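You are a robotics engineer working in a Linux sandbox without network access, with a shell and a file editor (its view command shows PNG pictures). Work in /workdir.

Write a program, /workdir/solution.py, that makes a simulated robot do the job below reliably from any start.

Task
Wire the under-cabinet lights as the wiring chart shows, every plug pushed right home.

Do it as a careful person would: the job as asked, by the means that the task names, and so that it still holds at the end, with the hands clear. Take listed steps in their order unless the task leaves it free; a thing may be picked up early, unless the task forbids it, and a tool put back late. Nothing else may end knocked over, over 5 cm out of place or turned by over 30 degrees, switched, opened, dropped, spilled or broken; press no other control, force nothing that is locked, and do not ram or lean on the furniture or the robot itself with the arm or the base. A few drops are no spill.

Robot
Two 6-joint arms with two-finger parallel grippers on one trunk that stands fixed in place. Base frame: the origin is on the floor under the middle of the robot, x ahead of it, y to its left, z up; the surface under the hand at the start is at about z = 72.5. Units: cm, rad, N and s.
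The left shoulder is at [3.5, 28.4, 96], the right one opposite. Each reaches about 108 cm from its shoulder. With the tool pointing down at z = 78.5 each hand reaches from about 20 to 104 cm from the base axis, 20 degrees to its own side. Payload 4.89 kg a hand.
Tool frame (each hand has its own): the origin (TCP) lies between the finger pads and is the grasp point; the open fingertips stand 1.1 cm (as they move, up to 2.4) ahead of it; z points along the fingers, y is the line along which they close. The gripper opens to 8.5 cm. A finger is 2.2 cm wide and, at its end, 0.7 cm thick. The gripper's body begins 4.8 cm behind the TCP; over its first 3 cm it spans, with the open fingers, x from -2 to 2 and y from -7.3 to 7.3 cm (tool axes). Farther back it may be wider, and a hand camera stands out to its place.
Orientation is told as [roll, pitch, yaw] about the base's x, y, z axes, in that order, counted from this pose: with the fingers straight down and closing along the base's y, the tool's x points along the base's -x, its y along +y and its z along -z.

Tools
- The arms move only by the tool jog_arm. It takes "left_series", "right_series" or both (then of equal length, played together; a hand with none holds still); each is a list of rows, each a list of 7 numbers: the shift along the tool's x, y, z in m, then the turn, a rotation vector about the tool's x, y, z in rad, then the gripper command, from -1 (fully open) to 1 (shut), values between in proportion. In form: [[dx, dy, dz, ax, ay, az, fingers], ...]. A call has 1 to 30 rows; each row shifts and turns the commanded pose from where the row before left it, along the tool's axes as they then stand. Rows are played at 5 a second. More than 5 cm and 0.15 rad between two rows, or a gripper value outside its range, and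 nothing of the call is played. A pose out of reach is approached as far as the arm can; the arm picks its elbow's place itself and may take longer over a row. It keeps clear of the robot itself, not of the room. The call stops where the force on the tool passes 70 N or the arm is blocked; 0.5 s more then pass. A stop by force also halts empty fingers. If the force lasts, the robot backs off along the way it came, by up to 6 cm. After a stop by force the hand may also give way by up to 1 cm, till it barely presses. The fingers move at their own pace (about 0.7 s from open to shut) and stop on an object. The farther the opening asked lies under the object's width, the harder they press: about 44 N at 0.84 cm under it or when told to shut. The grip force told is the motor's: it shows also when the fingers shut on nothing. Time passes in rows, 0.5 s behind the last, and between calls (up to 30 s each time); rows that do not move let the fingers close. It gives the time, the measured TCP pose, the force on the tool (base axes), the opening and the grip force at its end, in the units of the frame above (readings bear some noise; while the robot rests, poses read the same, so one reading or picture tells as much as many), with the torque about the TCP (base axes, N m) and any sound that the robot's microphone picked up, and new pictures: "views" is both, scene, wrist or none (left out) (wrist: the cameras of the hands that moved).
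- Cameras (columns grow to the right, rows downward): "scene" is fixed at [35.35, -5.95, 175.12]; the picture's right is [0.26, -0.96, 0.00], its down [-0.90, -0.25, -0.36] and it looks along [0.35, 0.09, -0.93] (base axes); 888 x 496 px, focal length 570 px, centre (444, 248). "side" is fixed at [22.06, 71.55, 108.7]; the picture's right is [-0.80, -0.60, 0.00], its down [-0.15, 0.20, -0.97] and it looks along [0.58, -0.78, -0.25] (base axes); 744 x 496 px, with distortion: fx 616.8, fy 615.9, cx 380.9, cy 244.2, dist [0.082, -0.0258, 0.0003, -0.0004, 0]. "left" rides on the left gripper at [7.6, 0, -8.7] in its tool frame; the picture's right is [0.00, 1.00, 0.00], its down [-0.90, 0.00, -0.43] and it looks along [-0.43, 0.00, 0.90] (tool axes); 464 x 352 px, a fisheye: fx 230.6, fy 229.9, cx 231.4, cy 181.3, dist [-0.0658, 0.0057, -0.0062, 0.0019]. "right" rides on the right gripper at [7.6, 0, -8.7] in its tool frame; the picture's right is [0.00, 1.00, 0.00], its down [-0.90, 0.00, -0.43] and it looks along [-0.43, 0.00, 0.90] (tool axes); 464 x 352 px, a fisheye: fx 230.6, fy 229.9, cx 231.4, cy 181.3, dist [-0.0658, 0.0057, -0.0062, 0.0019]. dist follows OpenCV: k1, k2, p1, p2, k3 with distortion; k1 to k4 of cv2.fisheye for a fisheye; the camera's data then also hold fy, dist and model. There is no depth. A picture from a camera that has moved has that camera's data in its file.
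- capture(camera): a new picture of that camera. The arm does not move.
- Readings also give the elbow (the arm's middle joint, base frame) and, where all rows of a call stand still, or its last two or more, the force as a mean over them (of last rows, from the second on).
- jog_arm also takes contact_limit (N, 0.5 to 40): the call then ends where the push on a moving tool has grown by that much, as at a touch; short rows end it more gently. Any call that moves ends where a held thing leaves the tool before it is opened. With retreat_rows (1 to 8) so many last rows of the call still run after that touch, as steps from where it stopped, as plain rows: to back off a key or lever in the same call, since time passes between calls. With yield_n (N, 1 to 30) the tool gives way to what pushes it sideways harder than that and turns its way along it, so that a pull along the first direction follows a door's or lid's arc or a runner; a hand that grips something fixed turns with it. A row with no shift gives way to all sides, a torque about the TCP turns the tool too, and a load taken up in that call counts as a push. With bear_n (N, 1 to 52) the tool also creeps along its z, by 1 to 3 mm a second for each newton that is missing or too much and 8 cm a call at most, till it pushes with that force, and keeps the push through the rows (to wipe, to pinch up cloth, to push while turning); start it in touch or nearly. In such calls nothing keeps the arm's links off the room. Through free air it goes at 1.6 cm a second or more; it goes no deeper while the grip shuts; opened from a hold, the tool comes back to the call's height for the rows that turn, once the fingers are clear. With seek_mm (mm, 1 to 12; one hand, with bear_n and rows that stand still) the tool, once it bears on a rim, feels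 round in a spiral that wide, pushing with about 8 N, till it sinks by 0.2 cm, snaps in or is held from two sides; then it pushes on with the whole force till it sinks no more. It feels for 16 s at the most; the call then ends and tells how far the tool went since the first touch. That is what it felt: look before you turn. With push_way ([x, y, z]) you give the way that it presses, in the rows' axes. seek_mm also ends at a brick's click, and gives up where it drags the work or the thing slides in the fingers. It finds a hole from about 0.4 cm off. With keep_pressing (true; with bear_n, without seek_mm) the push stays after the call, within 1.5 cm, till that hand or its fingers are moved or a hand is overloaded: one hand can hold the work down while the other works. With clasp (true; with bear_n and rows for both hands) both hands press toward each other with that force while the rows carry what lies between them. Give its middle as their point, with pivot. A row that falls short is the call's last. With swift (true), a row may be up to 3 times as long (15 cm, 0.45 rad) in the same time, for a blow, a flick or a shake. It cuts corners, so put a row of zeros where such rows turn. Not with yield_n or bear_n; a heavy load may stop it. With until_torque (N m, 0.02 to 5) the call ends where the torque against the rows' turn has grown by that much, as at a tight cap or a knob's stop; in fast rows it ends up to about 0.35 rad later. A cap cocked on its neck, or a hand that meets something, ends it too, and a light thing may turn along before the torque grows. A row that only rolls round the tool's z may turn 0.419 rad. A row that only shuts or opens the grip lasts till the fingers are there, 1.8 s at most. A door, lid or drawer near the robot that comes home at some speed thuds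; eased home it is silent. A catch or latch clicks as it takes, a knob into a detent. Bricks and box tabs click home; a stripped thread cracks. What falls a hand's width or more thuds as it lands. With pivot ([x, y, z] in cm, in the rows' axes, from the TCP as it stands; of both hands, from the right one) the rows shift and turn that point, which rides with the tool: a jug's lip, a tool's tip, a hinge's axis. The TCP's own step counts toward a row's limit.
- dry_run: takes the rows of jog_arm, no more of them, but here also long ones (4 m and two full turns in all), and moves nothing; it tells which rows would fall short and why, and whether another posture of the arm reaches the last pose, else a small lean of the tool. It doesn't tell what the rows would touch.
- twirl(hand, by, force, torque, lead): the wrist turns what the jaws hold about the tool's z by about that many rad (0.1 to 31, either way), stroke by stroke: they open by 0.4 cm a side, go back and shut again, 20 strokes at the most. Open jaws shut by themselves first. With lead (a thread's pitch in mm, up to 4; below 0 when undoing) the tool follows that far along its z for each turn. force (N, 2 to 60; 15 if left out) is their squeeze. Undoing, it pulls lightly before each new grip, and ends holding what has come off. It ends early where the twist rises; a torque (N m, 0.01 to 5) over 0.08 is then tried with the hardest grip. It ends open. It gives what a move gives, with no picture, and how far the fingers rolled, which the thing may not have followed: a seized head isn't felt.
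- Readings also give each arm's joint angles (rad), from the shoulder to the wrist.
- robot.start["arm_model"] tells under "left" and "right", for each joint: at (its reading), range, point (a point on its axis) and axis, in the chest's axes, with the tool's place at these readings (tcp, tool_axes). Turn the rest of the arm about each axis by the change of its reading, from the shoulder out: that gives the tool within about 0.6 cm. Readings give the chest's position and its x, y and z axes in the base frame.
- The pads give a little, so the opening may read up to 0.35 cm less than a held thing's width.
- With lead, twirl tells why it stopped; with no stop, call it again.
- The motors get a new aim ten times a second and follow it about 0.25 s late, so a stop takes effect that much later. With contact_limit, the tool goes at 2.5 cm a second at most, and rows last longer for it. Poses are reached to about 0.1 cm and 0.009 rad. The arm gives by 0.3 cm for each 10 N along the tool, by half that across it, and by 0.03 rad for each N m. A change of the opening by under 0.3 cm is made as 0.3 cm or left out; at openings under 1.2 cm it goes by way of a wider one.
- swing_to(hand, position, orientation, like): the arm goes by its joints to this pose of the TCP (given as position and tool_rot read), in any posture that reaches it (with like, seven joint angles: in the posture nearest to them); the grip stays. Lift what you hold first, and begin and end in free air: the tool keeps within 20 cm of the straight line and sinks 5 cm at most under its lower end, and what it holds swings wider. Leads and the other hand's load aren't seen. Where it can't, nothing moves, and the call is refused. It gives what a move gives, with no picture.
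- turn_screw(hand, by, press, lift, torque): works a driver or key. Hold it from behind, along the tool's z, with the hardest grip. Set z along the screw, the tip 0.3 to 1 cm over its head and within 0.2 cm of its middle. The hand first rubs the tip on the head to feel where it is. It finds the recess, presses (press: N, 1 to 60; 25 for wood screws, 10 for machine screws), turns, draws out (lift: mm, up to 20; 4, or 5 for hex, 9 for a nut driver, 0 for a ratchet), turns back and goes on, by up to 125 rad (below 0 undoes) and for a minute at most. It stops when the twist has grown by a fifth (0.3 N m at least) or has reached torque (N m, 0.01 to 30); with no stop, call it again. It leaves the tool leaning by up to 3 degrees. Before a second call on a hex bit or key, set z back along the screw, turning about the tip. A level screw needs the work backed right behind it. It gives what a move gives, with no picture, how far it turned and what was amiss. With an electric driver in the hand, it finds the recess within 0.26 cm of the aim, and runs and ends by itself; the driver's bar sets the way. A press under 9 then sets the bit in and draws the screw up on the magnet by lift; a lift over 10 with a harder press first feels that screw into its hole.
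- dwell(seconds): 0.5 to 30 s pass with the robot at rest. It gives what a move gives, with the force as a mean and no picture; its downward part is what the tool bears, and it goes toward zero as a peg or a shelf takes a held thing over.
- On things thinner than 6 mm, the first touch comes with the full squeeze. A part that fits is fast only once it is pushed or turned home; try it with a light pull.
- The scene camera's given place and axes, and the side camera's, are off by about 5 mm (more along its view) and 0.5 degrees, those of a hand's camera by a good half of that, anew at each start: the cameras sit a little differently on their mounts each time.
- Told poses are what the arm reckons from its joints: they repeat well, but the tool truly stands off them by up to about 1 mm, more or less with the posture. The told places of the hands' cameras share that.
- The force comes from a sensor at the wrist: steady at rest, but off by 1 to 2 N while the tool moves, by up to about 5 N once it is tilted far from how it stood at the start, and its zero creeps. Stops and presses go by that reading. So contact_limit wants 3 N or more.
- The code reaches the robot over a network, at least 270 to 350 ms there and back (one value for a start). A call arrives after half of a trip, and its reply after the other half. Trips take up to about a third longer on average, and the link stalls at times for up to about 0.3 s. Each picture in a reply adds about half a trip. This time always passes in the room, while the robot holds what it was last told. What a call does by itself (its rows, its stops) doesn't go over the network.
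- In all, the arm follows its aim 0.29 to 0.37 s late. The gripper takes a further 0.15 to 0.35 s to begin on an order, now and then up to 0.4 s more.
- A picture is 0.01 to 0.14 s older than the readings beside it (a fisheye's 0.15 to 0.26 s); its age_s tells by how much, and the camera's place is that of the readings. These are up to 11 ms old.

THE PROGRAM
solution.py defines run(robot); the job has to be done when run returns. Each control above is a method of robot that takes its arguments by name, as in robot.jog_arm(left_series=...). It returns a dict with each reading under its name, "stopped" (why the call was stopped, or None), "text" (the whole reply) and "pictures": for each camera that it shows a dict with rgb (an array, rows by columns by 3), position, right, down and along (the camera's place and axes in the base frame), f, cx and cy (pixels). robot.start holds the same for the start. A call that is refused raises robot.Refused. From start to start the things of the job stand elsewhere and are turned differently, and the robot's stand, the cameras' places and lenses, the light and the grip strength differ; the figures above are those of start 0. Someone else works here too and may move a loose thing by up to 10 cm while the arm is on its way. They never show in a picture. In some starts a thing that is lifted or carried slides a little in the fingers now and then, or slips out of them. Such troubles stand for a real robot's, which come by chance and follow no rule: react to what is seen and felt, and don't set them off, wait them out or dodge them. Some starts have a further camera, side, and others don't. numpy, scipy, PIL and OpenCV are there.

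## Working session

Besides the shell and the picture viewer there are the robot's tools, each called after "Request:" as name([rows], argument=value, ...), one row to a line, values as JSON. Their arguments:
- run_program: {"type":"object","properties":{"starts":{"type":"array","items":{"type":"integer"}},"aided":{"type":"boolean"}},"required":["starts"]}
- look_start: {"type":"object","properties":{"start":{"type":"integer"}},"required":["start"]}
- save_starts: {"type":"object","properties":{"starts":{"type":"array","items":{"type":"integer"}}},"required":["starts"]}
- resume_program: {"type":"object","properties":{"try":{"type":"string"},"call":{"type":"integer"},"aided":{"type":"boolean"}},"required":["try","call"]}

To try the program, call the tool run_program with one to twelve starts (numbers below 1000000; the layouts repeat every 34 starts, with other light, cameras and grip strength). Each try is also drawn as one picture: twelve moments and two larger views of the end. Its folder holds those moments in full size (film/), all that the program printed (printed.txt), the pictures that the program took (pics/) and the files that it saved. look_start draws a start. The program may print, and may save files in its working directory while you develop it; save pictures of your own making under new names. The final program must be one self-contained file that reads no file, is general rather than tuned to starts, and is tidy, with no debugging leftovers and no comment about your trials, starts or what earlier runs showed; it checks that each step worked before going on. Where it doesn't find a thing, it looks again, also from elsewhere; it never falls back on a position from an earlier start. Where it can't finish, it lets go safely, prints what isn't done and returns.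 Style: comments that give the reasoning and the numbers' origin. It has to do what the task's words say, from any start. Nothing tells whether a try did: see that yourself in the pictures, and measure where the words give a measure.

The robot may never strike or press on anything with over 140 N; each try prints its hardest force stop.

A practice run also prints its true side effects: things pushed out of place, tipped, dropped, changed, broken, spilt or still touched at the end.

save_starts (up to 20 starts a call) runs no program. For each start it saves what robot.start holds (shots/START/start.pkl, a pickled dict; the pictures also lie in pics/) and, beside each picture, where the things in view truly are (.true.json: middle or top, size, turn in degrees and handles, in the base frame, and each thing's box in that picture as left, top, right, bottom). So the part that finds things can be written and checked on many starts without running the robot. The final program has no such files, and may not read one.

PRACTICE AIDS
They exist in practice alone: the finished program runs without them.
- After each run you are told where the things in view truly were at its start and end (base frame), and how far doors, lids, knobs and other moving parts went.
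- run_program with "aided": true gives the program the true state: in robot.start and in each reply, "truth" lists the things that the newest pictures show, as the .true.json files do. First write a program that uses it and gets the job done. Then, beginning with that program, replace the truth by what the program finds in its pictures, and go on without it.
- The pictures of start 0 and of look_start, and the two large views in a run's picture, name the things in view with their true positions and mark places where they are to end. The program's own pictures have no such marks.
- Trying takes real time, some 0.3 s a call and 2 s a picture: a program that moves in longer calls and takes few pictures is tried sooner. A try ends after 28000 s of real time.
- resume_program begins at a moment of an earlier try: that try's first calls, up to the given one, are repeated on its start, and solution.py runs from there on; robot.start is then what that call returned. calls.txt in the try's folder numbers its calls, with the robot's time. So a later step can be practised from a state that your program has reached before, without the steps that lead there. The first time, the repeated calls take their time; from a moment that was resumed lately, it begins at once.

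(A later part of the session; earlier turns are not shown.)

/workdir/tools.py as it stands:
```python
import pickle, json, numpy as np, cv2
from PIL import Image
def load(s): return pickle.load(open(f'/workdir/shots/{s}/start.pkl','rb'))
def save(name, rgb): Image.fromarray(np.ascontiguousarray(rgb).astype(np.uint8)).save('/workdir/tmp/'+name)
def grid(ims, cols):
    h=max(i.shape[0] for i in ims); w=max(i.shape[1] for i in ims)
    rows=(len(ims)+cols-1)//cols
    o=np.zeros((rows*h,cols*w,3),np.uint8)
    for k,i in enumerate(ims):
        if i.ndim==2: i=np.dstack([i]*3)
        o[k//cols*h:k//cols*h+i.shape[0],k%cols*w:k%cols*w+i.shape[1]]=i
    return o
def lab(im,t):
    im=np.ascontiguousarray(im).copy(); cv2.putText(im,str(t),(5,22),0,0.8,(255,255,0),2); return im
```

View /workdir/tmp/g6.png

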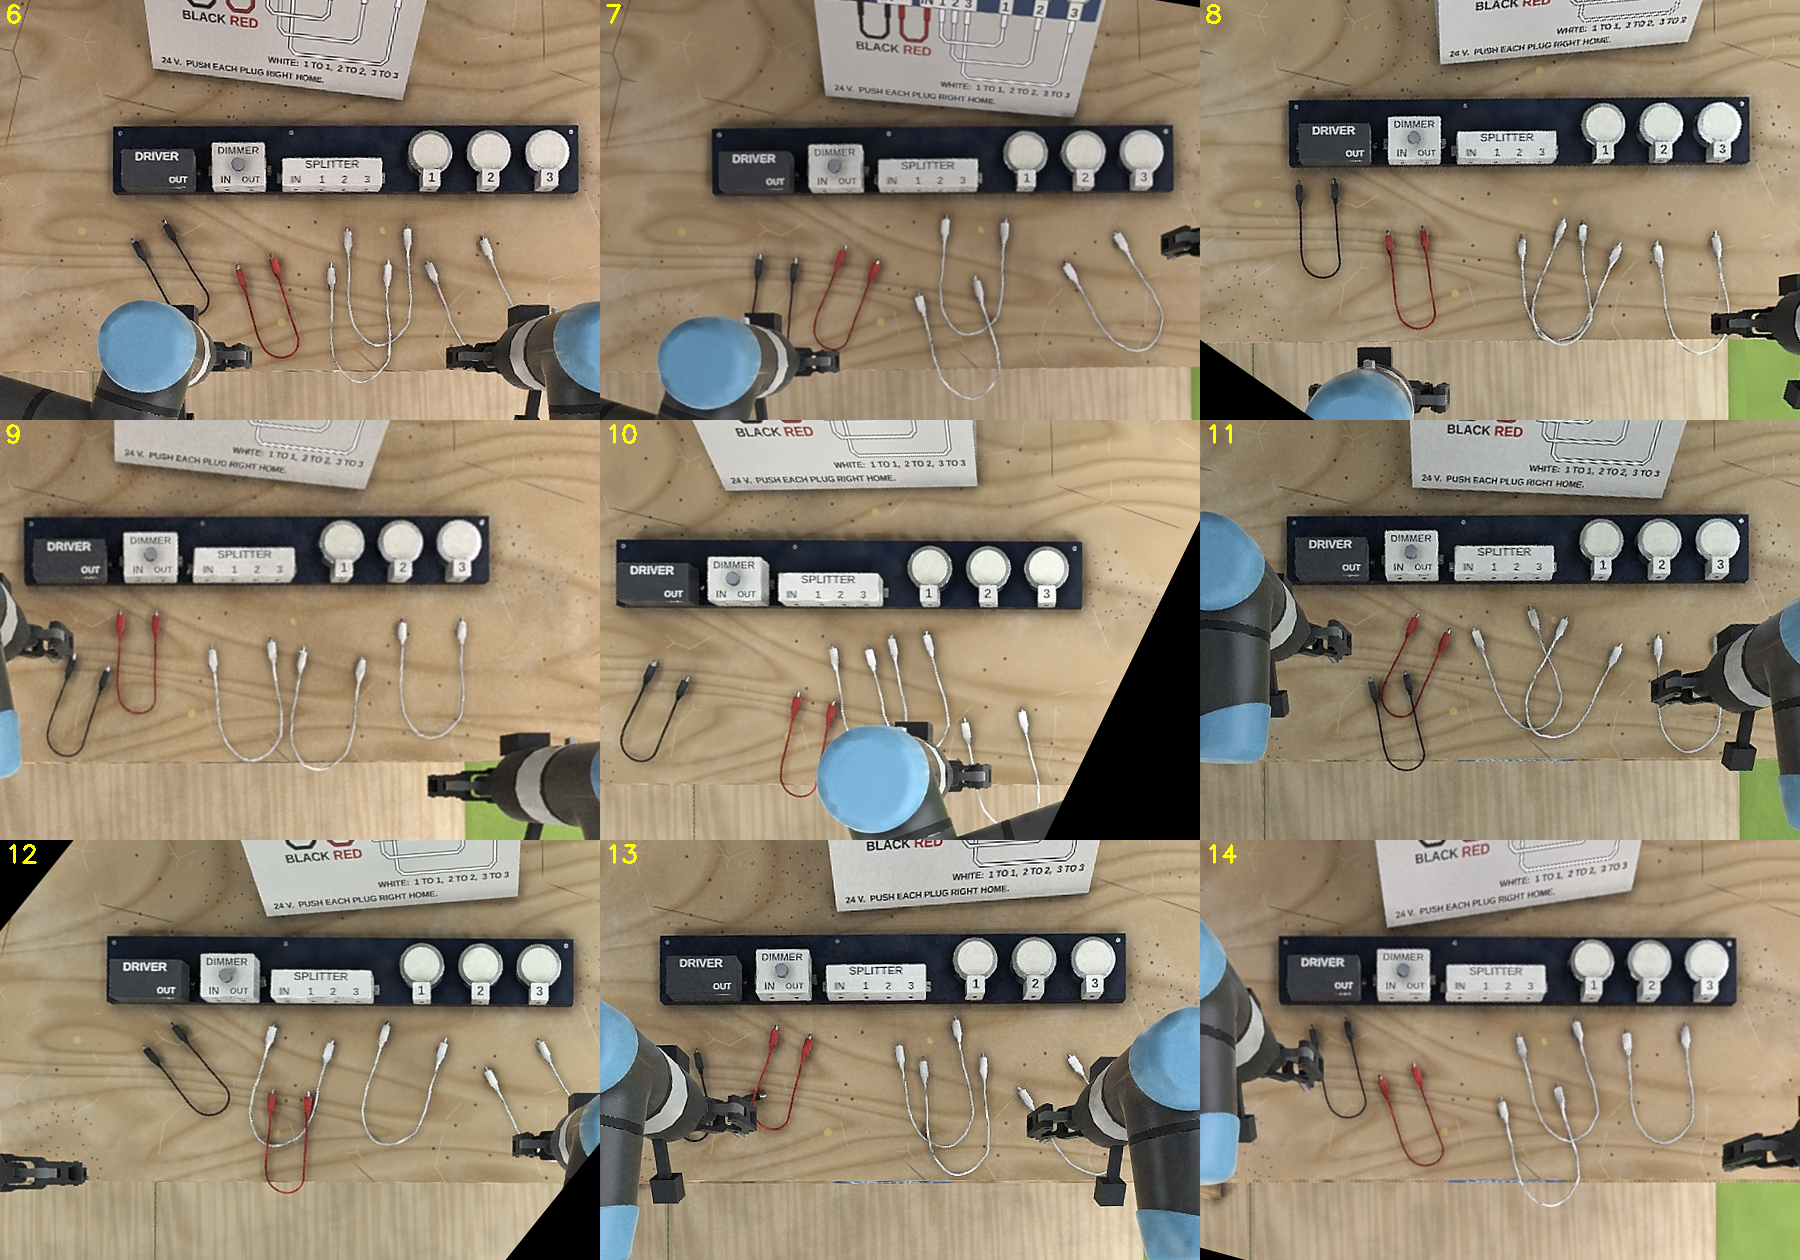

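View /workdir/tmp/g15.png

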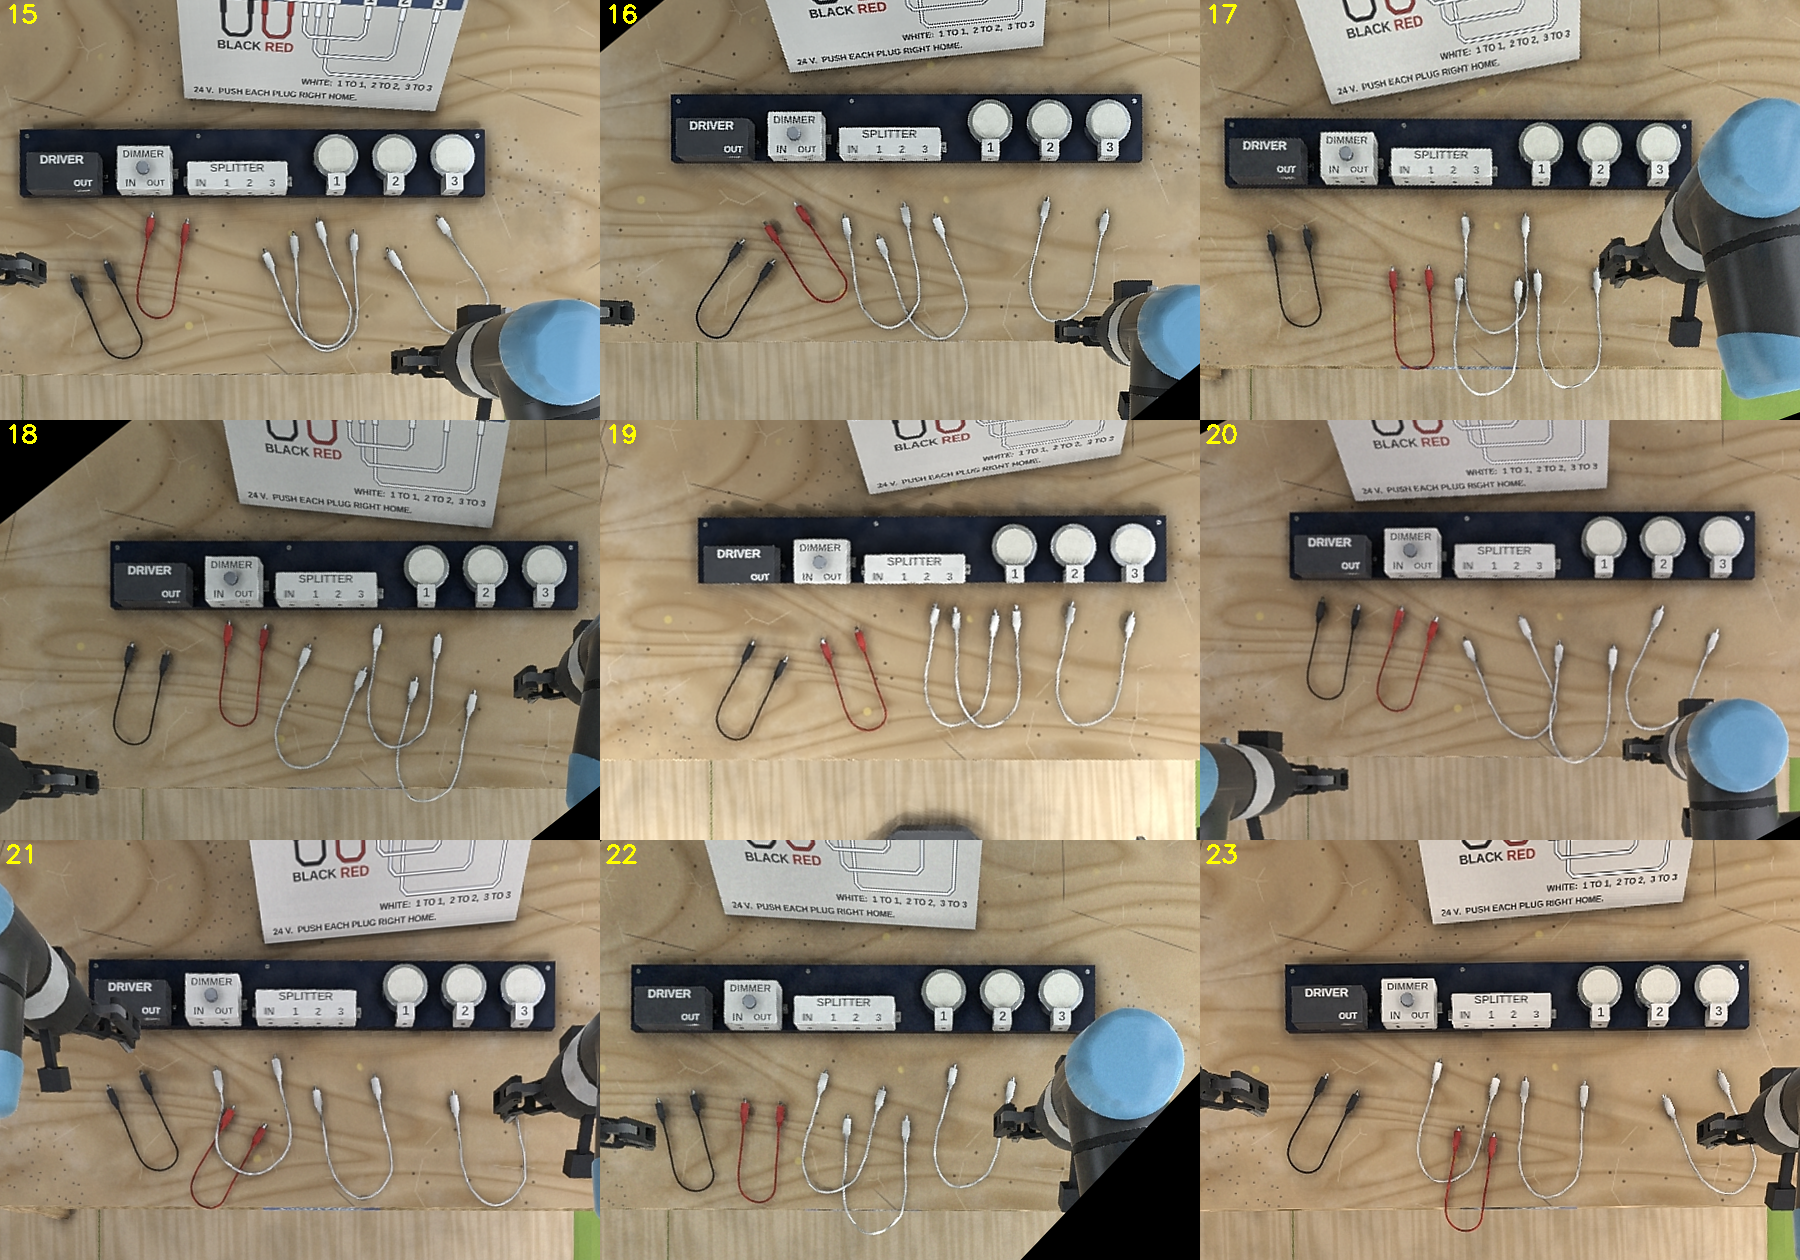

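View /workdir/tmp/g24.png

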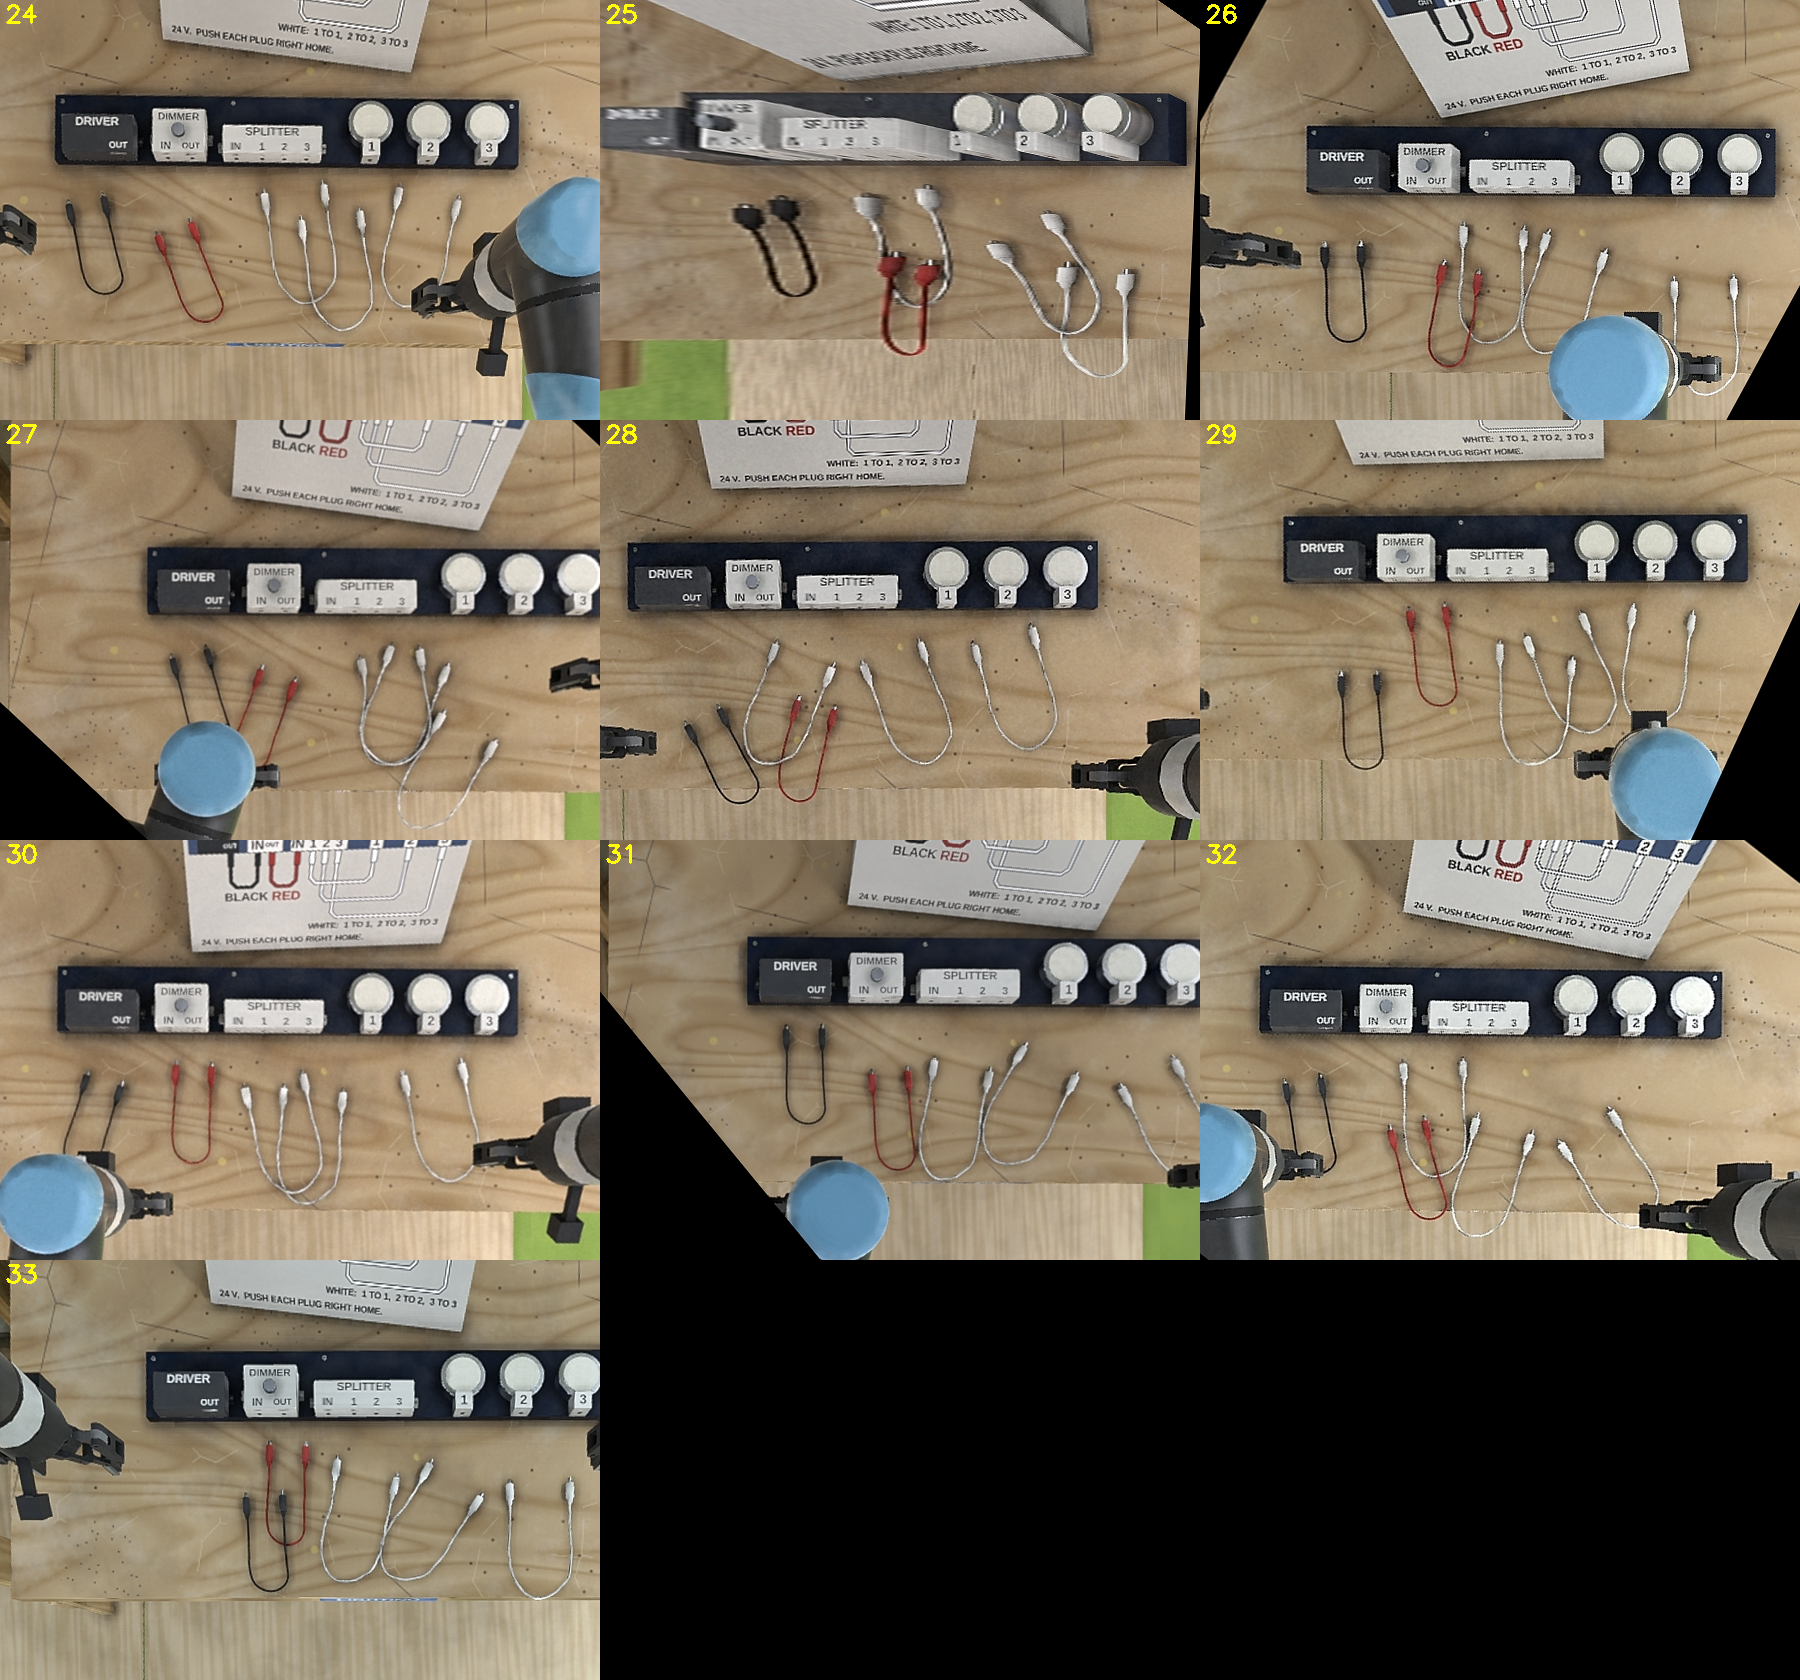

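```bash
cd /workdir; python3 -c "
from tools import *
import glob
names=set()
for s in range(34):
    T={}
    for f in glob.glob(f'shots/{s}/pics/*.true.json'):
        for t in json.load(open(f))['things']:
            names.add(t['name']); T[(t['name'],tuple(t.get('centre',[0])))]=t
    pl=[t for t in T.values() if 'plug' in t['name']]
    pl.sort(key=lambda t:-t['centre'][1])
    print(s,' '.join('%s(%.0f,%.0f,%.1f|%d)'%(t['name'][0],*t['centre'],t['yaw']+90) for t in pl))
print(names)
"; python3 -c "
from tools import *
p=load(2)['pictures']
save('a.png',grid([cv2.resize(p['scene']['rgb'][10:260,230:640],None,fx=2,fy=2,interpolation=cv2.INTER_CUBIC),p['side']['rgb']],2))"
```

```text
0 b(77,26,73.1|-23) b(75,20,73.1|-23) r(75,15,73.1|-16) r(73,9,73.1|-16) w(66,0,73.1|15) w(77,-5,73.1|4) w(69,-9,73.1|11) w(66,-15,73.2|-9) w(78,-15,73.1|4) w(64,-25,73.1|-11)
1 b(79,35,73.1|-1) b(79,29,73.1|-1) r(76,21,73.1|3) r(76,15,73.1|3) w(76,11,73.1|-13) w(67,4,73.2|7) w(74,1,73.1|-13) w(68,-7,73.1|3) w(75,-11,73.1|-15) w(72,-20,73.1|-15)
2 b(78,23,73.1|-13) b(76,17,73.1|-13) r(76,12,73.1|-18) r(74,7,73.1|-18) w(72,-0,73.1|-4) w(71,-10,73.1|-4) w(71,-16,73.1|14) w(73,-20,73.1|1) w(73,-26,73.1|14) w(72,-30,73.1|3)
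3 b(68,11,73.1|4) r(76,8,73.1|-3) b(68,5,73.1|2) r(76,2,73.1|-3) w(78,-6,73.1|-10) w(72,-12,73.1|-10) w(76,-16,73.1|-10) w(70,-22,73.1|-10) w(74,-26,73.1|10) w(76,-36,73.1|10)
4 b(78,30,73.1|18) b(79,25,73.2|23) r(83,20,73.1|-37) r(80,15,73.1|-35) w(80,-6,73.1|-8) w(84,-10,73.1|-4) w(78,-16,73.1|-9) w(83,-20,73.1|-4) w(81,-31,73.1|6) w(82,-40,73.1|6)
5 b(68,11,73.1|12) r(81,9,73.1|-34) b(70,5,73.1|12) r(77,4,73.1|-34) w(79,-2,73.1|22) w(82,-11,73.1|22) w(84,-20,73.1|-20) w(69,-25,73.1|18) w(80,-30,73.1|-20) w(72,-34,73.1|18)
6 b(74,27,73.1|30) b(77,21,73.1|30) r(69,10,73.1|17) r(71,4,73.1|17) w(69,-6,73.1|2) w(75,-8,73.1|2) w(70,-15,73.1|-2) w(76,-18,73.1|2) w(70,-22,73.1|23) w(74,-32,73.1|23)
7 b(71,23,73.1|-7) b(70,17,73.1|-7) r(72,9,73.1|-22) r(70,4,73.1|-22) w(65,-4,73.1|15) w(77,-8,73.1|-4) w(67,-14,73.2|16) w(77,-18,73.1|-4) w(70,-29,73.1|30) w(75,-38,73.1|30)
8 b(84,34,73.1|2) b(84,28,73.1|2) r(75,19,73.1|7) r(76,13,73.1|7) w(74,-3,73.1|1) w(77,-10,73.1|-20) w(77,-14,73.1|0) w(73,-19,73.1|-22) w(73,-26,73.1|10) w(75,-36,73.1|10)
9 b(74,38,73.1|-20) b(72,32,73.1|-20) r(82,30,73.1|-2) r(82,24,73.1|-2) w(76,14,73.1|7) w(77,4,73.1|7) w(76,-1,73.1|-8) w(74,-10,73.1|-8) w(80,-17,73.1|1) w(80,-27,73.1|1)
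10 b(72,41,73.1|-25) b(70,35,73.1|-25) r(67,16,73.1|-13) r(66,10,73.1|-13) w(75,10,73.1|10) w(75,4,73.1|15) w(77,0,73.1|10) w(77,-6,73.1|14) w(63,-12,73.1|11) w(64,-22,73.1|11)
11 b(70,21,73.1|11) b(71,15,73.2|12) r(81,15,73.1|-25) r(78,9,73.1|-25) w(79,4,73.1|21) w(82,-6,73.1|19) w(81,-10,73.2|-27) w(76,-20,73.1|-26) w(77,-27,73.1|2) w(78,-37,73.1|2)
12 b(80,24,73.1|39) b(83,19,73.1|39) w(83,4,73.1|-16) r(72,4,73.1|-3) r(72,-2,73.2|-2) w(80,-6,73.1|-16) w(83,-15,73.1|-17) w(80,-25,73.1|-17) w(76,-33,73.1|29) w(81,-42,73.1|29)
13 b(79,34,73.1|192) b(72,25,73.1|101) r(82,22,73.1|-14) r(81,16,73.1|-17) w(80,1,73.1|9) w(77,-3,73.1|6) w(84,-9,73.1|11) w(78,-13,73.1|4) w(72,-20,73.1|34) w(78,-28,73.1|34)
14 b(82,30,73.1|12) b(84,24,73.1|12) r(74,18,73.1|19) r(76,12,73.1|19) w(70,-2,73.1|14) w(81,-5,73.1|15) w(73,-12,73.1|14) w(84,-15,73.1|15) w(82,-23,73.1|6) w(83,-33,73.1|6)
15 b(68,36,73.1|24) b(71,31,73.1|24) r(78,24,73.1|-10) r(77,18,73.1|-10) w(72,4,73.1|22) w(75,0,73.1|5) w(78,-4,73.1|17) w(75,-10,73.1|2) w(73,-16,73.1|33) w(78,-25,73.1|33)
16 b(74,25,73.1|-33) b(70,20,73.1|-33) r(76,20,73.1|32) r(80,14,73.1|32) w(78,7,73.1|10) w(74,1,73.1|20) w(79,-3,73.1|10) w(78,-8,73.1|20) w(80,-26,73.1|-12) w(78,-35,73.1|-12)
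17 b(74,38,73.1|9) b(75,32,73.1|9) r(68,18,73.1|3) r(68,12,73.1|3) w(67,7,73.1|-3) w(77,6,73.1|1) w(66,-3,73.2|-2) w(77,-4,73.1|1) w(68,-6,73.1|2) w(68,-16,73.1|2)
18 b(76,28,73.1|-14) b(74,22,73.1|-14) r(79,11,73.1|-7) r(78,6,73.1|-7) w(75,-1,73.1|-22) w(72,-11,73.1|-22) w(78,-13,73.1|-8) w(70,-19,73.1|-14) w(77,-23,73.1|-8) w(68,-29,73.1|-13)
19 b(77,27,73.1|-27) b(74,22,73.1|-27) r(77,14,73.1|18) r(79,9,73.1|18) w(83,-4,73.1|-7) w(82,-7,73.1|2) w(81,-13,73.1|-7) w(82,-17,73.1|1) w(83,-26,73.1|-10) w(81,-36,73.1|-10)
20 b(83,31,73.1|-12) b(82,25,73.1|-12) r(82,18,73.1|-18) r(80,12,73.1|-18) w(77,6,73.1|23) w(80,-4,73.1|24) w(76,-9,73.1|-4) w(75,-18,73.1|-5) w(82,-26,73.1|-23) w(78,-35,73.1|-23)
21 b(72,32,73.1|24) b(74,26,73.1|24) w(75,14,73.1|11) r(68,13,73.1|-30) r(66,7,73.1|-30) w(77,4,73.1|11) w(72,-2,73.1|12) w(74,-12,73.1|12) w(71,-25,73.1|9) w(72,-35,73.1|9)
22 b(70,41,73.1|13) b(71,35,73.1|13) r(70,27,73.1|-5) r(69,21,73.1|-5) w(75,14,73.1|-16) w(67,10,73.1|-2) w(72,4,73.1|-16) w(67,-0,73.1|-2) w(76,-8,73.1|-13) w(74,-18,73.1|-13)
23 b(74,30,73.1|-29) b(71,25,73.1|-29) w(76,10,73.1|-16) r(65,7,73.1|-9) r(64,1,73.1|-9) w(74,1,73.1|-16) w(73,-4,73.1|-4) w(72,-14,73.1|-4) w(70,-28,73.1|24) w(74,-37,73.1|24)
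24 b(80,38,73.1|12) b(81,32,73.1|12) r(75,23,73.1|21) r(77,18,73.1|21) w(82,6,73.1|9) w(78,-1,73.1|9) w(84,-4,73.1|9) w(79,-10,73.1|9) w(83,-17,73.1|-11) w(81,-26,73.1|-11)
25 b(79,25,73.1|13) b(81,19,73.1|13) w(81,5,73.1|8) r(71,1,73.2|-14) r(70,-5,73.2|-12) w(82,-5,73.1|8) w(74,-16,73.1|31) w(78,-25,73.1|26) w(70,-27,73.1|-7) w(68,-37,73.1|-7)
26 b(73,28,73.1|2) b(73,22,73.1|2) r(70,9,73.1|-13) w(76,5,73.1|-3) r(69,3,73.1|-7) w(76,-5,73.1|-3) w(75,-8,73.1|-18) w(72,-18,73.1|-18) w(68,-30,73.1|2) w(68,-40,73.1|2)
27 b(74,21,73.1|16) b(76,15,73.1|16) r(73,7,73.1|-19) r(71,1,73.1|-19) w(74,-11,73.1|10) w(76,-15,73.1|-20) w(76,-20,73.1|10) w(65,-24,73.1|-29) w(73,-24,73.1|-20) w(61,-32,73.1|-29)
28 b(63,35,73.1|27) b(66,30,73.1|27) w(76,22,73.1|-21) r(67,18,73.1|-18) w(72,12,73.1|-22) r(65,12,73.1|-15) w(73,6,73.1|21) w(76,-3,73.1|21) w(76,-12,73.1|17) w(79,-21,73.1|17)
29 b(71,26,73.1|2) b(72,20,73.1|2) r(82,15,73.1|7) r(83,9,73.1|7) w(76,-0,73.1|1) w(78,-5,73.1|18) w(74,-12,73.1|-4) w(82,-14,73.1|22) w(82,-22,73.1|-7) w(81,-32,73.1|-7)
30 b(75,36,73.1|-17) b(73,30,73.1|-17) r(76,21,73.1|-2) r(76,15,73.1|-2) w(73,9,73.1|14) w(73,3,73.1|-3) w(75,-1,73.1|14) w(72,-7,73.1|-3) w(75,-18,73.1|13) w(77,-28,73.1|13)
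31 b(83,19,73.1|2) b(83,13,73.1|2) r(75,4,73.1|5) r(76,-1,73.1|5) w(78,-6,73.1|-8) w(76,-15,73.1|-11) w(80,-20,73.1|-30) w(75,-29,73.1|-25) w(73,-38,73.1|28) w(78,-47,73.1|28)
32 b(73,36,73.1|11) b(74,30,73.1|11) r(66,18,73.1|15) w(77,16,73.1|3) r(67,12,73.1|14) w(77,6,73.1|2) w(68,4,73.1|-13) w(65,-5,73.1|-17) w(64,-11,73.1|33) w(70,-19,73.1|33)
33 b(74,9,73.1|3) r(82,5,73.1|-2) b(74,3,73.2|3) r(82,-1,73.1|-2) w(80,-6,73.1|-7) w(77,-16,73.1|-12) w(80,-21,73.1|-29) w(74,-29,73.1|-33) w(76,-35,73.1|1) w(76,-45,73.1|1)
{'black lead', 'white lead', 'red plug', 'black plug', 'red lead', 'white plug'}
```

View /workdir/tmp/a.png

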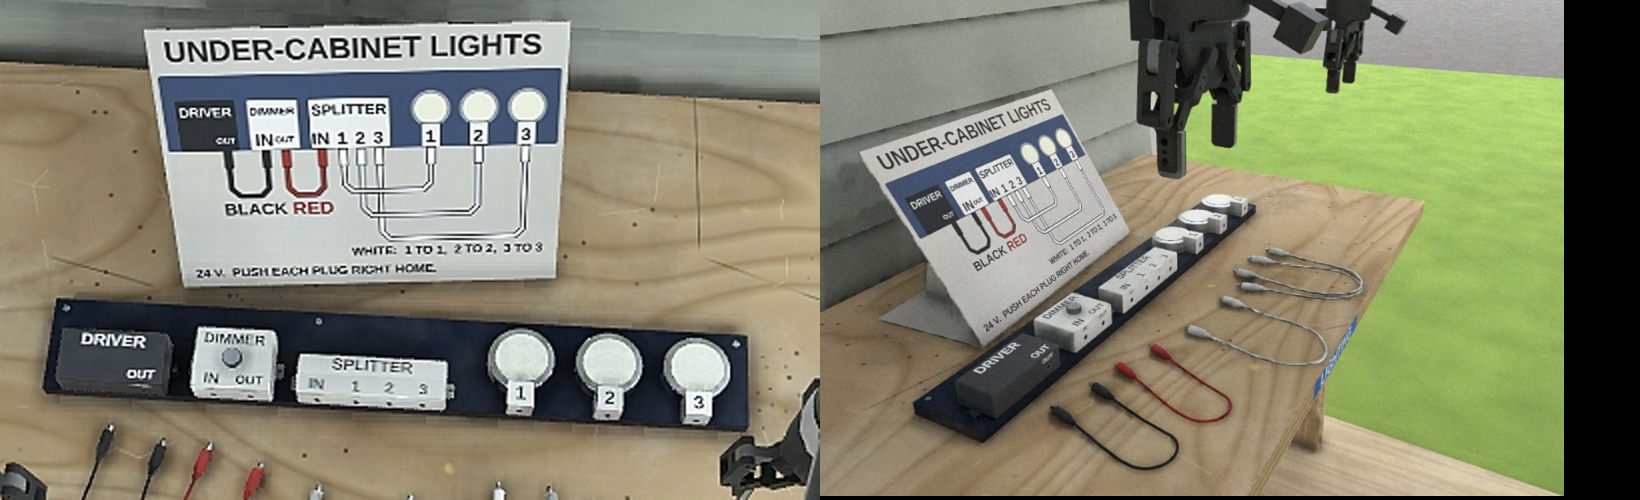

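```bash
cd /workdir; cat > devlib.py <<'E'
import numpy as np, cv2, pickle, time
from scipy.spatial.transform import Rotation as Rot
R0 = np.diag([-1.0, 1.0, -1.0])
def rot(roll=0, pitch=0, yaw=0): return Rot.from_euler('xyz', [roll, pitch, yaw]).as_matrix() @ R0
class Dev:
    def __init__(s, robot):
        s.r = robot; s.last = dict(robot.start); s.grip = {'left': -1, 'right': -1}; s.log = []
    def note(s, rep, tag=''):
        s.last.update(rep); s.log.append((tag, {k: v for k, v in rep.items()})); return rep
    def pose(s, h): return np.array(s.last[h + '_position'], float), rot(*s.last[h + '_tool_rot'])
    def rows(s, h, pts, step=4.0, turn=0.12, g=None):
        p, R = s.pose(h); out = []
        if g is not None: s.grip[h] = g
        for q, Q in pts:
            q = np.array(q, float); w = Rot.from_matrix(R.T @ Q).as_rotvec()
            n = max(1, int(np.ceil(max(np.linalg.norm(q - p) / step, np.linalg.norm(w) / turn))))
            for i in range(n):
                out.append([*(R.T @ (q - p) / n / 100), *(w / n), s.grip[h]]); R = R @ Rot.from_rotvec(w / n).as_matrix()
            p = q
        return [[float(v) for v in r] for r in out]
    def go(s, h, p, R=None, g=None, step=4.0, tag='', **kw):
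        R = rot() if R is None else R
        rows = s.rows(h, [(p, R)], step=step, g=g)
        while rows:
            rep = s.note(s.r.jog_arm(**{h + '_series': rows[:30]}, **kw), tag); rows = rows[30:]
            if rep['stopped']: print('stopped', rep['stopped']); break
        return rep
    def still(s, h, n=3, g=None, tag='', **kw):
        if g is not None: s.grip[h] = g
        return s.note(s.r.jog_arm(**{h + '_series': [[0, 0, 0, 0, 0, 0, s.grip[h]]] * n}, **kw), tag)
    def cap(s, c, tag=''):
        rep = s.r.capture(camera=c); d = dict(s.last); d.update(rep); s.log.append((tag or 'cap', d)); return rep
    def show(s, h, tag=''):
        L = s.last; print(tag, 't', L['t'], L[h + '_position'], L[h + '_tool_rot'], 'F', L[h + '_force'], 'T', L[h + '_torque'], 'gap', L[h + '_finger_gap'], L[h + '_grasp_force'], L.get('stopped'))
    def dump(s): pickle.dump(s.log, open('log.pkl', 'wb'))
E
cat devlib.py > solution.py; cat >> solution.py <<'E'
def run(robot):
    d = Dev(robot); t0=time.time()
    d.go('left', [60, 40, 100]); d.show('left')
    h='right'
    rep=d.go(h, [75, -20, 100]); print(rep['text']); print(list(rep))
    rep=d.cap(h); print(rep['text']); print(list(rep))
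    for p,R,g in [([80,-25,88],rot(),-1),([80,-25,88],rot(yaw=.6),0),([80,-25,88],rot(yaw=-.6),0.4),([82,-25,81],rot(),0.7),([82,-35,81],rot(),1),([80,-18,80],rot(0,-.5,0),1),([82,-5,81],rot(),0.5),([80,-5,80],rot(0,-.5,0),0.5),([80,-5,88],rot(),0.5),([73,-15,82],rot(),0.5),([70,-15,90],rot(),0.5)]:
        d.go(h,p,R,g); d.still(h,2); d.show(h); d.cap(h)
    d.go(h,[60,-40,100])
    h='left'
    for p,R,g in [([75,15,100],rot(),-1),([80,20,88],rot(),-1),([80,20,88],rot(yaw=.6),0),([80,20,88],rot(yaw=-.6),0.4),([82,22,82],rot(),0.7),([82,10,82],rot(),0.7),([80,22,80],rot(0,-.5,0),1),([80,8,80],rot(0,-.5,0),1),([75,15,82],rot(),0.5)]:
        d.go(h,p,R,g); d.still(h,2); d.show(h); d.cap(h)
    d.dump(); print(time.time()-t0)
E
```

```text
(no output)
```

Request:
run_program(starts=[2])

```text
start 2: the program ran to its end; ended at 87 s after 64 calls; force stops 0; side effects: none; picture: runs/003_start2/film.png
truly, at the start (base frame, cm): black lead middle [68.5, 22.1, 72.8]; black plug middle [77.8, 23.1, 73.1], turned -103.0 degrees; black plug middle [76.4, 17.3, 73.1], turned -103.0 degrees; red lead middle [66.6, 12.3, 72.7]; red plug middle [76.2, 12.3, 73.1], turned -108.0 degrees; red plug middle [74.3, 6.6, 73.1], turned -108.0 degrees; white lead middle [61.0, -4.4, 72.7]; white plug middle [72.1, -0.2, 73.1], turned -94.0 degrees; white plug middle [71.4, -10.2, 73.1], turned -94.0 degrees; white lead middle [61.7, -23.5, 72.7]; white plug middle [70.8, -16.0, 73.1], turned -76.0 degrees; white plug middle [73.3, -25.6, 73.1], turned -76.0 degrees; white lead middle [61.8, -24.9, 72.8]; white plug middle [73.4, -19.7, 73.1], turned -89.0 degrees; white plug middle [71.8, -30.1, 73.1], turned -87.0 degrees
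truly, at the end (base frame, cm): black lead middle [68.5, 22.1, 72.8]; black plug middle [77.8, 23.1, 73.1], turned -103.0 degrees; black plug middle [76.4, 17.3, 73.1], turned -103.0 degrees; red lead middle [66.6, 12.3, 72.7]; red plug middle [76.2, 12.3, 73.1], turned -108.0 degrees; red plug middle [74.3, 6.6, 73.1], turned -108.0 degrees; white lead middle [61.0, -4.4, 72.7]; white plug middle [72.1, -0.2, 73.1], turned -94.0 degrees; white plug middle [71.4, -10.2, 73.1], turned -94.0 degrees; white lead middle [61.7, -23.5, 72.7]; white plug middle [70.8, -16.0, 73.1], turned -76.0 degrees; white plug middle [73.3, -25.6, 73.1], turned -76.0 degrees; white lead middle [61.8, -24.9, 72.8]; white plug middle [73.4, -19.7, 73.1], turned -89.0 degrees; white plug middle [71.8, -30.1, 73.1], turned -87.0 degrees; wiring chart middle [108.1, -3.4, 85.8], turned -85.0 degrees
tool_rot', 'right_force', 'right_torque', 'right_finger_gap', 'right_grasp_force', 'right_joint angles', 'right_elbow', "right joints allow a turn about the tool's z of", 'chest position', 'chest axes', 'pictures']
taken
['stopped', 'text', 'taken', 'pictures']
 t 9.3 [80.04, -24.95, 88.04] [0.0, 0.002, 0.003] F [-0.4, -0.2, 0.0] T [0.04, -0.05, 0.01] gap 8.52 0.1 None
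 t 13.1 [79.94, -24.94, 88.04] [0.0, 0.002, 0.599] F [-0.4, 0.5, 0.3] T [-0.06, -0.05, 0.0] gap 4.32 0.0 None
 t 17.9 [80.04, -25.06, 88.01] [0.007, 0.0, -0.604] F [0.0, -0.1, -0.3] T [0.02, 0.0, 0.02] gap 2.52 0.2 None
 t 21.8 [82.03, -25.01, 81.0] [-0.009, 0.002, -0.004] F [0.0, -0.2, 0.0] T [0.03, 0.0, 0.0] gap 1.32 0.1 None
 t 25.1 [82.02, -35.02, 80.95] [0.003, 0.0, 0.005] F [-0.1, 0.7, -0.1] T [-0.08, -0.01, 0.01] gap 0.0 23.7 None
 t 30.6 [80.06, -18.05, 79.95] [0.001, -0.503, 0.0] F [0.9, 2.0, 0.8] T [-0.27, 0.15, -0.14] gap 0.0 24.3 None
 t 34.3 [81.99, -4.96, 81.02] [-0.002, 0.0, -0.004] F [-0.6, -0.2, -0.3] T [0.04, -0.1, 0.01] gap 2.08 0.0 None
 t 38.1 [79.97, -4.99, 80.0] [0.005, -0.503, 0.0] F [-0.2, 1.7, 1.0] T [-0.22, 0.05, -0.11] gap 2.08 0.1 None
 t 41.8 [80.02, -5.02, 88.01] [-0.004, 0.005, 0.002] F [-0.6, -0.1, -0.2] T [0.03, -0.09, 0.01] gap 2.08 0.1 None
 t 45.3 [73.01, -15.01, 81.96] [-0.003, -0.004, 0.002] F [0.0, -0.1, -0.1] T [0.03, 0.01, 0.03] gap 2.08 0.0 None
 t 48.7 [69.99, -15.02, 89.96] [0.005, -0.002, 0.002] F [-0.4, 0.2, -0.5] T [0.0, -0.04, 0.0] gap 2.08 0.1 None
 t 55.8 [74.92, 14.96, 99.91] [-0.002, 0.0, 0.002] F [-0.6, -0.3, 0.1] T [0.04, -0.08, 0.01] gap 8.52 0.1 None
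 t 59.3 [80.06, 20.0, 88.02] [0.005, 0.0, -0.005] F [-0.8, -0.6, -0.4] T [0.09, -0.11, 0.01] gap 8.52 0.0 None
 t 63.3 [79.99, 19.98, 88.04] [0.0, 0.002, 0.6] F [-0.8, -0.4, 0.2] T [0.06, -0.11, 0.0] gap 4.28 0.1 None
 t 68.3 [79.99, 19.98, 88.05] [-0.002, 0.0, -0.599] F [-1.1, -1.1, 0.4] T [0.16, -0.15, 0.01] gap 2.6 0.1 None
 t 72.0 [81.97, 22.02, 81.99] [0.0, 0.0, -0.002] F [-1.3, -1.2, -0.3] T [0.17, -0.2, 0.02] gap 1.28 0.0 None
 t 75.6 [82.06, 10.01, 81.95] [0.0, 0.0, -0.002] F [-1.1, -0.4, -0.8] T [0.06, -0.15, 0.02] gap 1.28 0.1 None
 t 79.3 [79.94, 22.03, 80.03] [0.005, -0.499, 0.0] F [-2.4, -2.1, 0.4] T [0.26, -0.32, 0.15] gap 0.0 26.1 None
 t 82.9 [79.99, 7.94, 80.04] [-0.004, -0.508, 0.005] F [-2.6, -1.3, -0.8] T [0.17, -0.41, 0.11] gap 0.0 25.2 None
 t 86.6 [75.04, 15.02, 82.07] [0.0, 0.001, 0.003] F [-1.8, -0.4, -0.5] T [0.06, -0.27, 0.01] gap 2.08 0.0 None
59.65284967422485
```

```bash
cd /workdir; ls runs/003_start2 runs/003_start2/pics | head -60 | tr '\n' ' '; head -c 1500 runs/003_start2/printed.txt; head -5 runs/003_start2/calls.txt | cut -c1-200; python3 -c "
from tools import *
L=pickle.load(open('runs/003_start2/log.pkl','rb'))
C=[r for t,r in L if t=='cap']
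ims=[lab(list(r['pictures'].values())[0]['rgb'][::-1,::-1],i) for i,r in enumerate(C)]
save('a.png',grid(ims[:12],4)); save('b.png',grid(ims[12:],3))
print(C[0]['taken'])
"
```

```text
runs/003_start2: calls.txt film film.png log.pkl pics printed.txt solution.py  runs/003_start2/pics: 000_left.json 000_left.png 000_right.json 000_right.png 000_scene.json 000_scene.png 000_side.json 000_side.png 003_right.json 003_right.png 007_right.json 007_right.png 011_right.json 011_right.png 015_right.json 015_right.png 018_right.json 018_right.png 022_right.json 022_right.png 026_right.json 026_right.png 029_right.json 029_right.png 033_right.json 033_right.png 037_right.json 037_right.png 040_right.json 040_right.png 044_right.json 044_right.png 049_left.json 049_left.png 052_left.json 052_left.png 056_left.json 056_left.png 060_left.json 060_left.png 064_left.json 064_left.png 067_left.json 067_left.png 071_left.json 071_left.png 074_left.json 074_left.png 078_left.json 078_left.png  t 1.8 [60.02, 39.99, 100.0] [-0.003, 0.0, 0.002] F [-1.1, -0.8, -0.4] T [0.12, -0.17, -0.01] gap 8.52 0.1 None
t: 5.0
left_position: [60.03, 39.98, 99.98]
left_tool_rot: [-0.002, 0.0, 0.002]
left_force: [-0.6, -1.0, -0.6]
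left_torque: [0.13, -0.1, 0.01]
left_finger_gap: 8.52
left_grasp_force: 0.1
left_joint angles: [-0.213, 0.134, 0.0, 1.799, 1.934, 1.569, -0.211]
left_elbow: [11.69, 42.52, 138.09]
right_position: [74.94, -20.04, 99.96]
right_tool_rot: [0.0, 0.0, 0.003]
right_force: [-0.1, 0.4, 0.2]
right_torque: [-0.03, 0.0, -0.02]
right_finger_gap: 8.52
right_grasp_force: 0.0
right_joint angles: [0.122, 0.564, 0.0, 1.206, 1.77, 1.571, 0.119]
right_elbow: [28.41, -38.5, 131.88]
right joints allow a turn about the tool's z of: [2.793, -3.142]
chest position: [0.01, -0.0, 96.0]
chest axes: [[1.0, 0.0, 0.0], [0.0, 1.0, 0.0], [0.0, 0.0, 1.0]]
['stopped', 'text', 't', 'left_position', 'left_tool_rot', 'left_force', 'left_torque', 'left_finger_gap', 'left_grasp_force', 'left_joint angles', 'left_elbow', 'right_position', 'right_tool_rot', 'right_force', 'right_torque', 'right_finger_gap', 'right_grasp_force', 'right_joint angles', 'right_elbow', "right joints allow a turn about the tool's z of", 'chest position', 'chest axes', 'pictures']
taken
['stopped', 'text', 'taken', 'pictures']
 t 9.3 [80.04, -24.95, 88.04] [0.0, 0.002, 0.003] F [-0.4, -0.2, 0.0] T [0.04, -0.05, 0.01] gap 8.52 0.1 None
 t 13.1 [79.94, -24.94, 88.04] [0.0, 0.002, 0.599] F [-0.4, 0.5, 0.3] T [-0.06, -0.05, 01 1.8 s jog_arm
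2 5.0 s jog_arm
3 5.3 s capture
4 8.0 s jog_arm
5 9.3 s jog_arm
```

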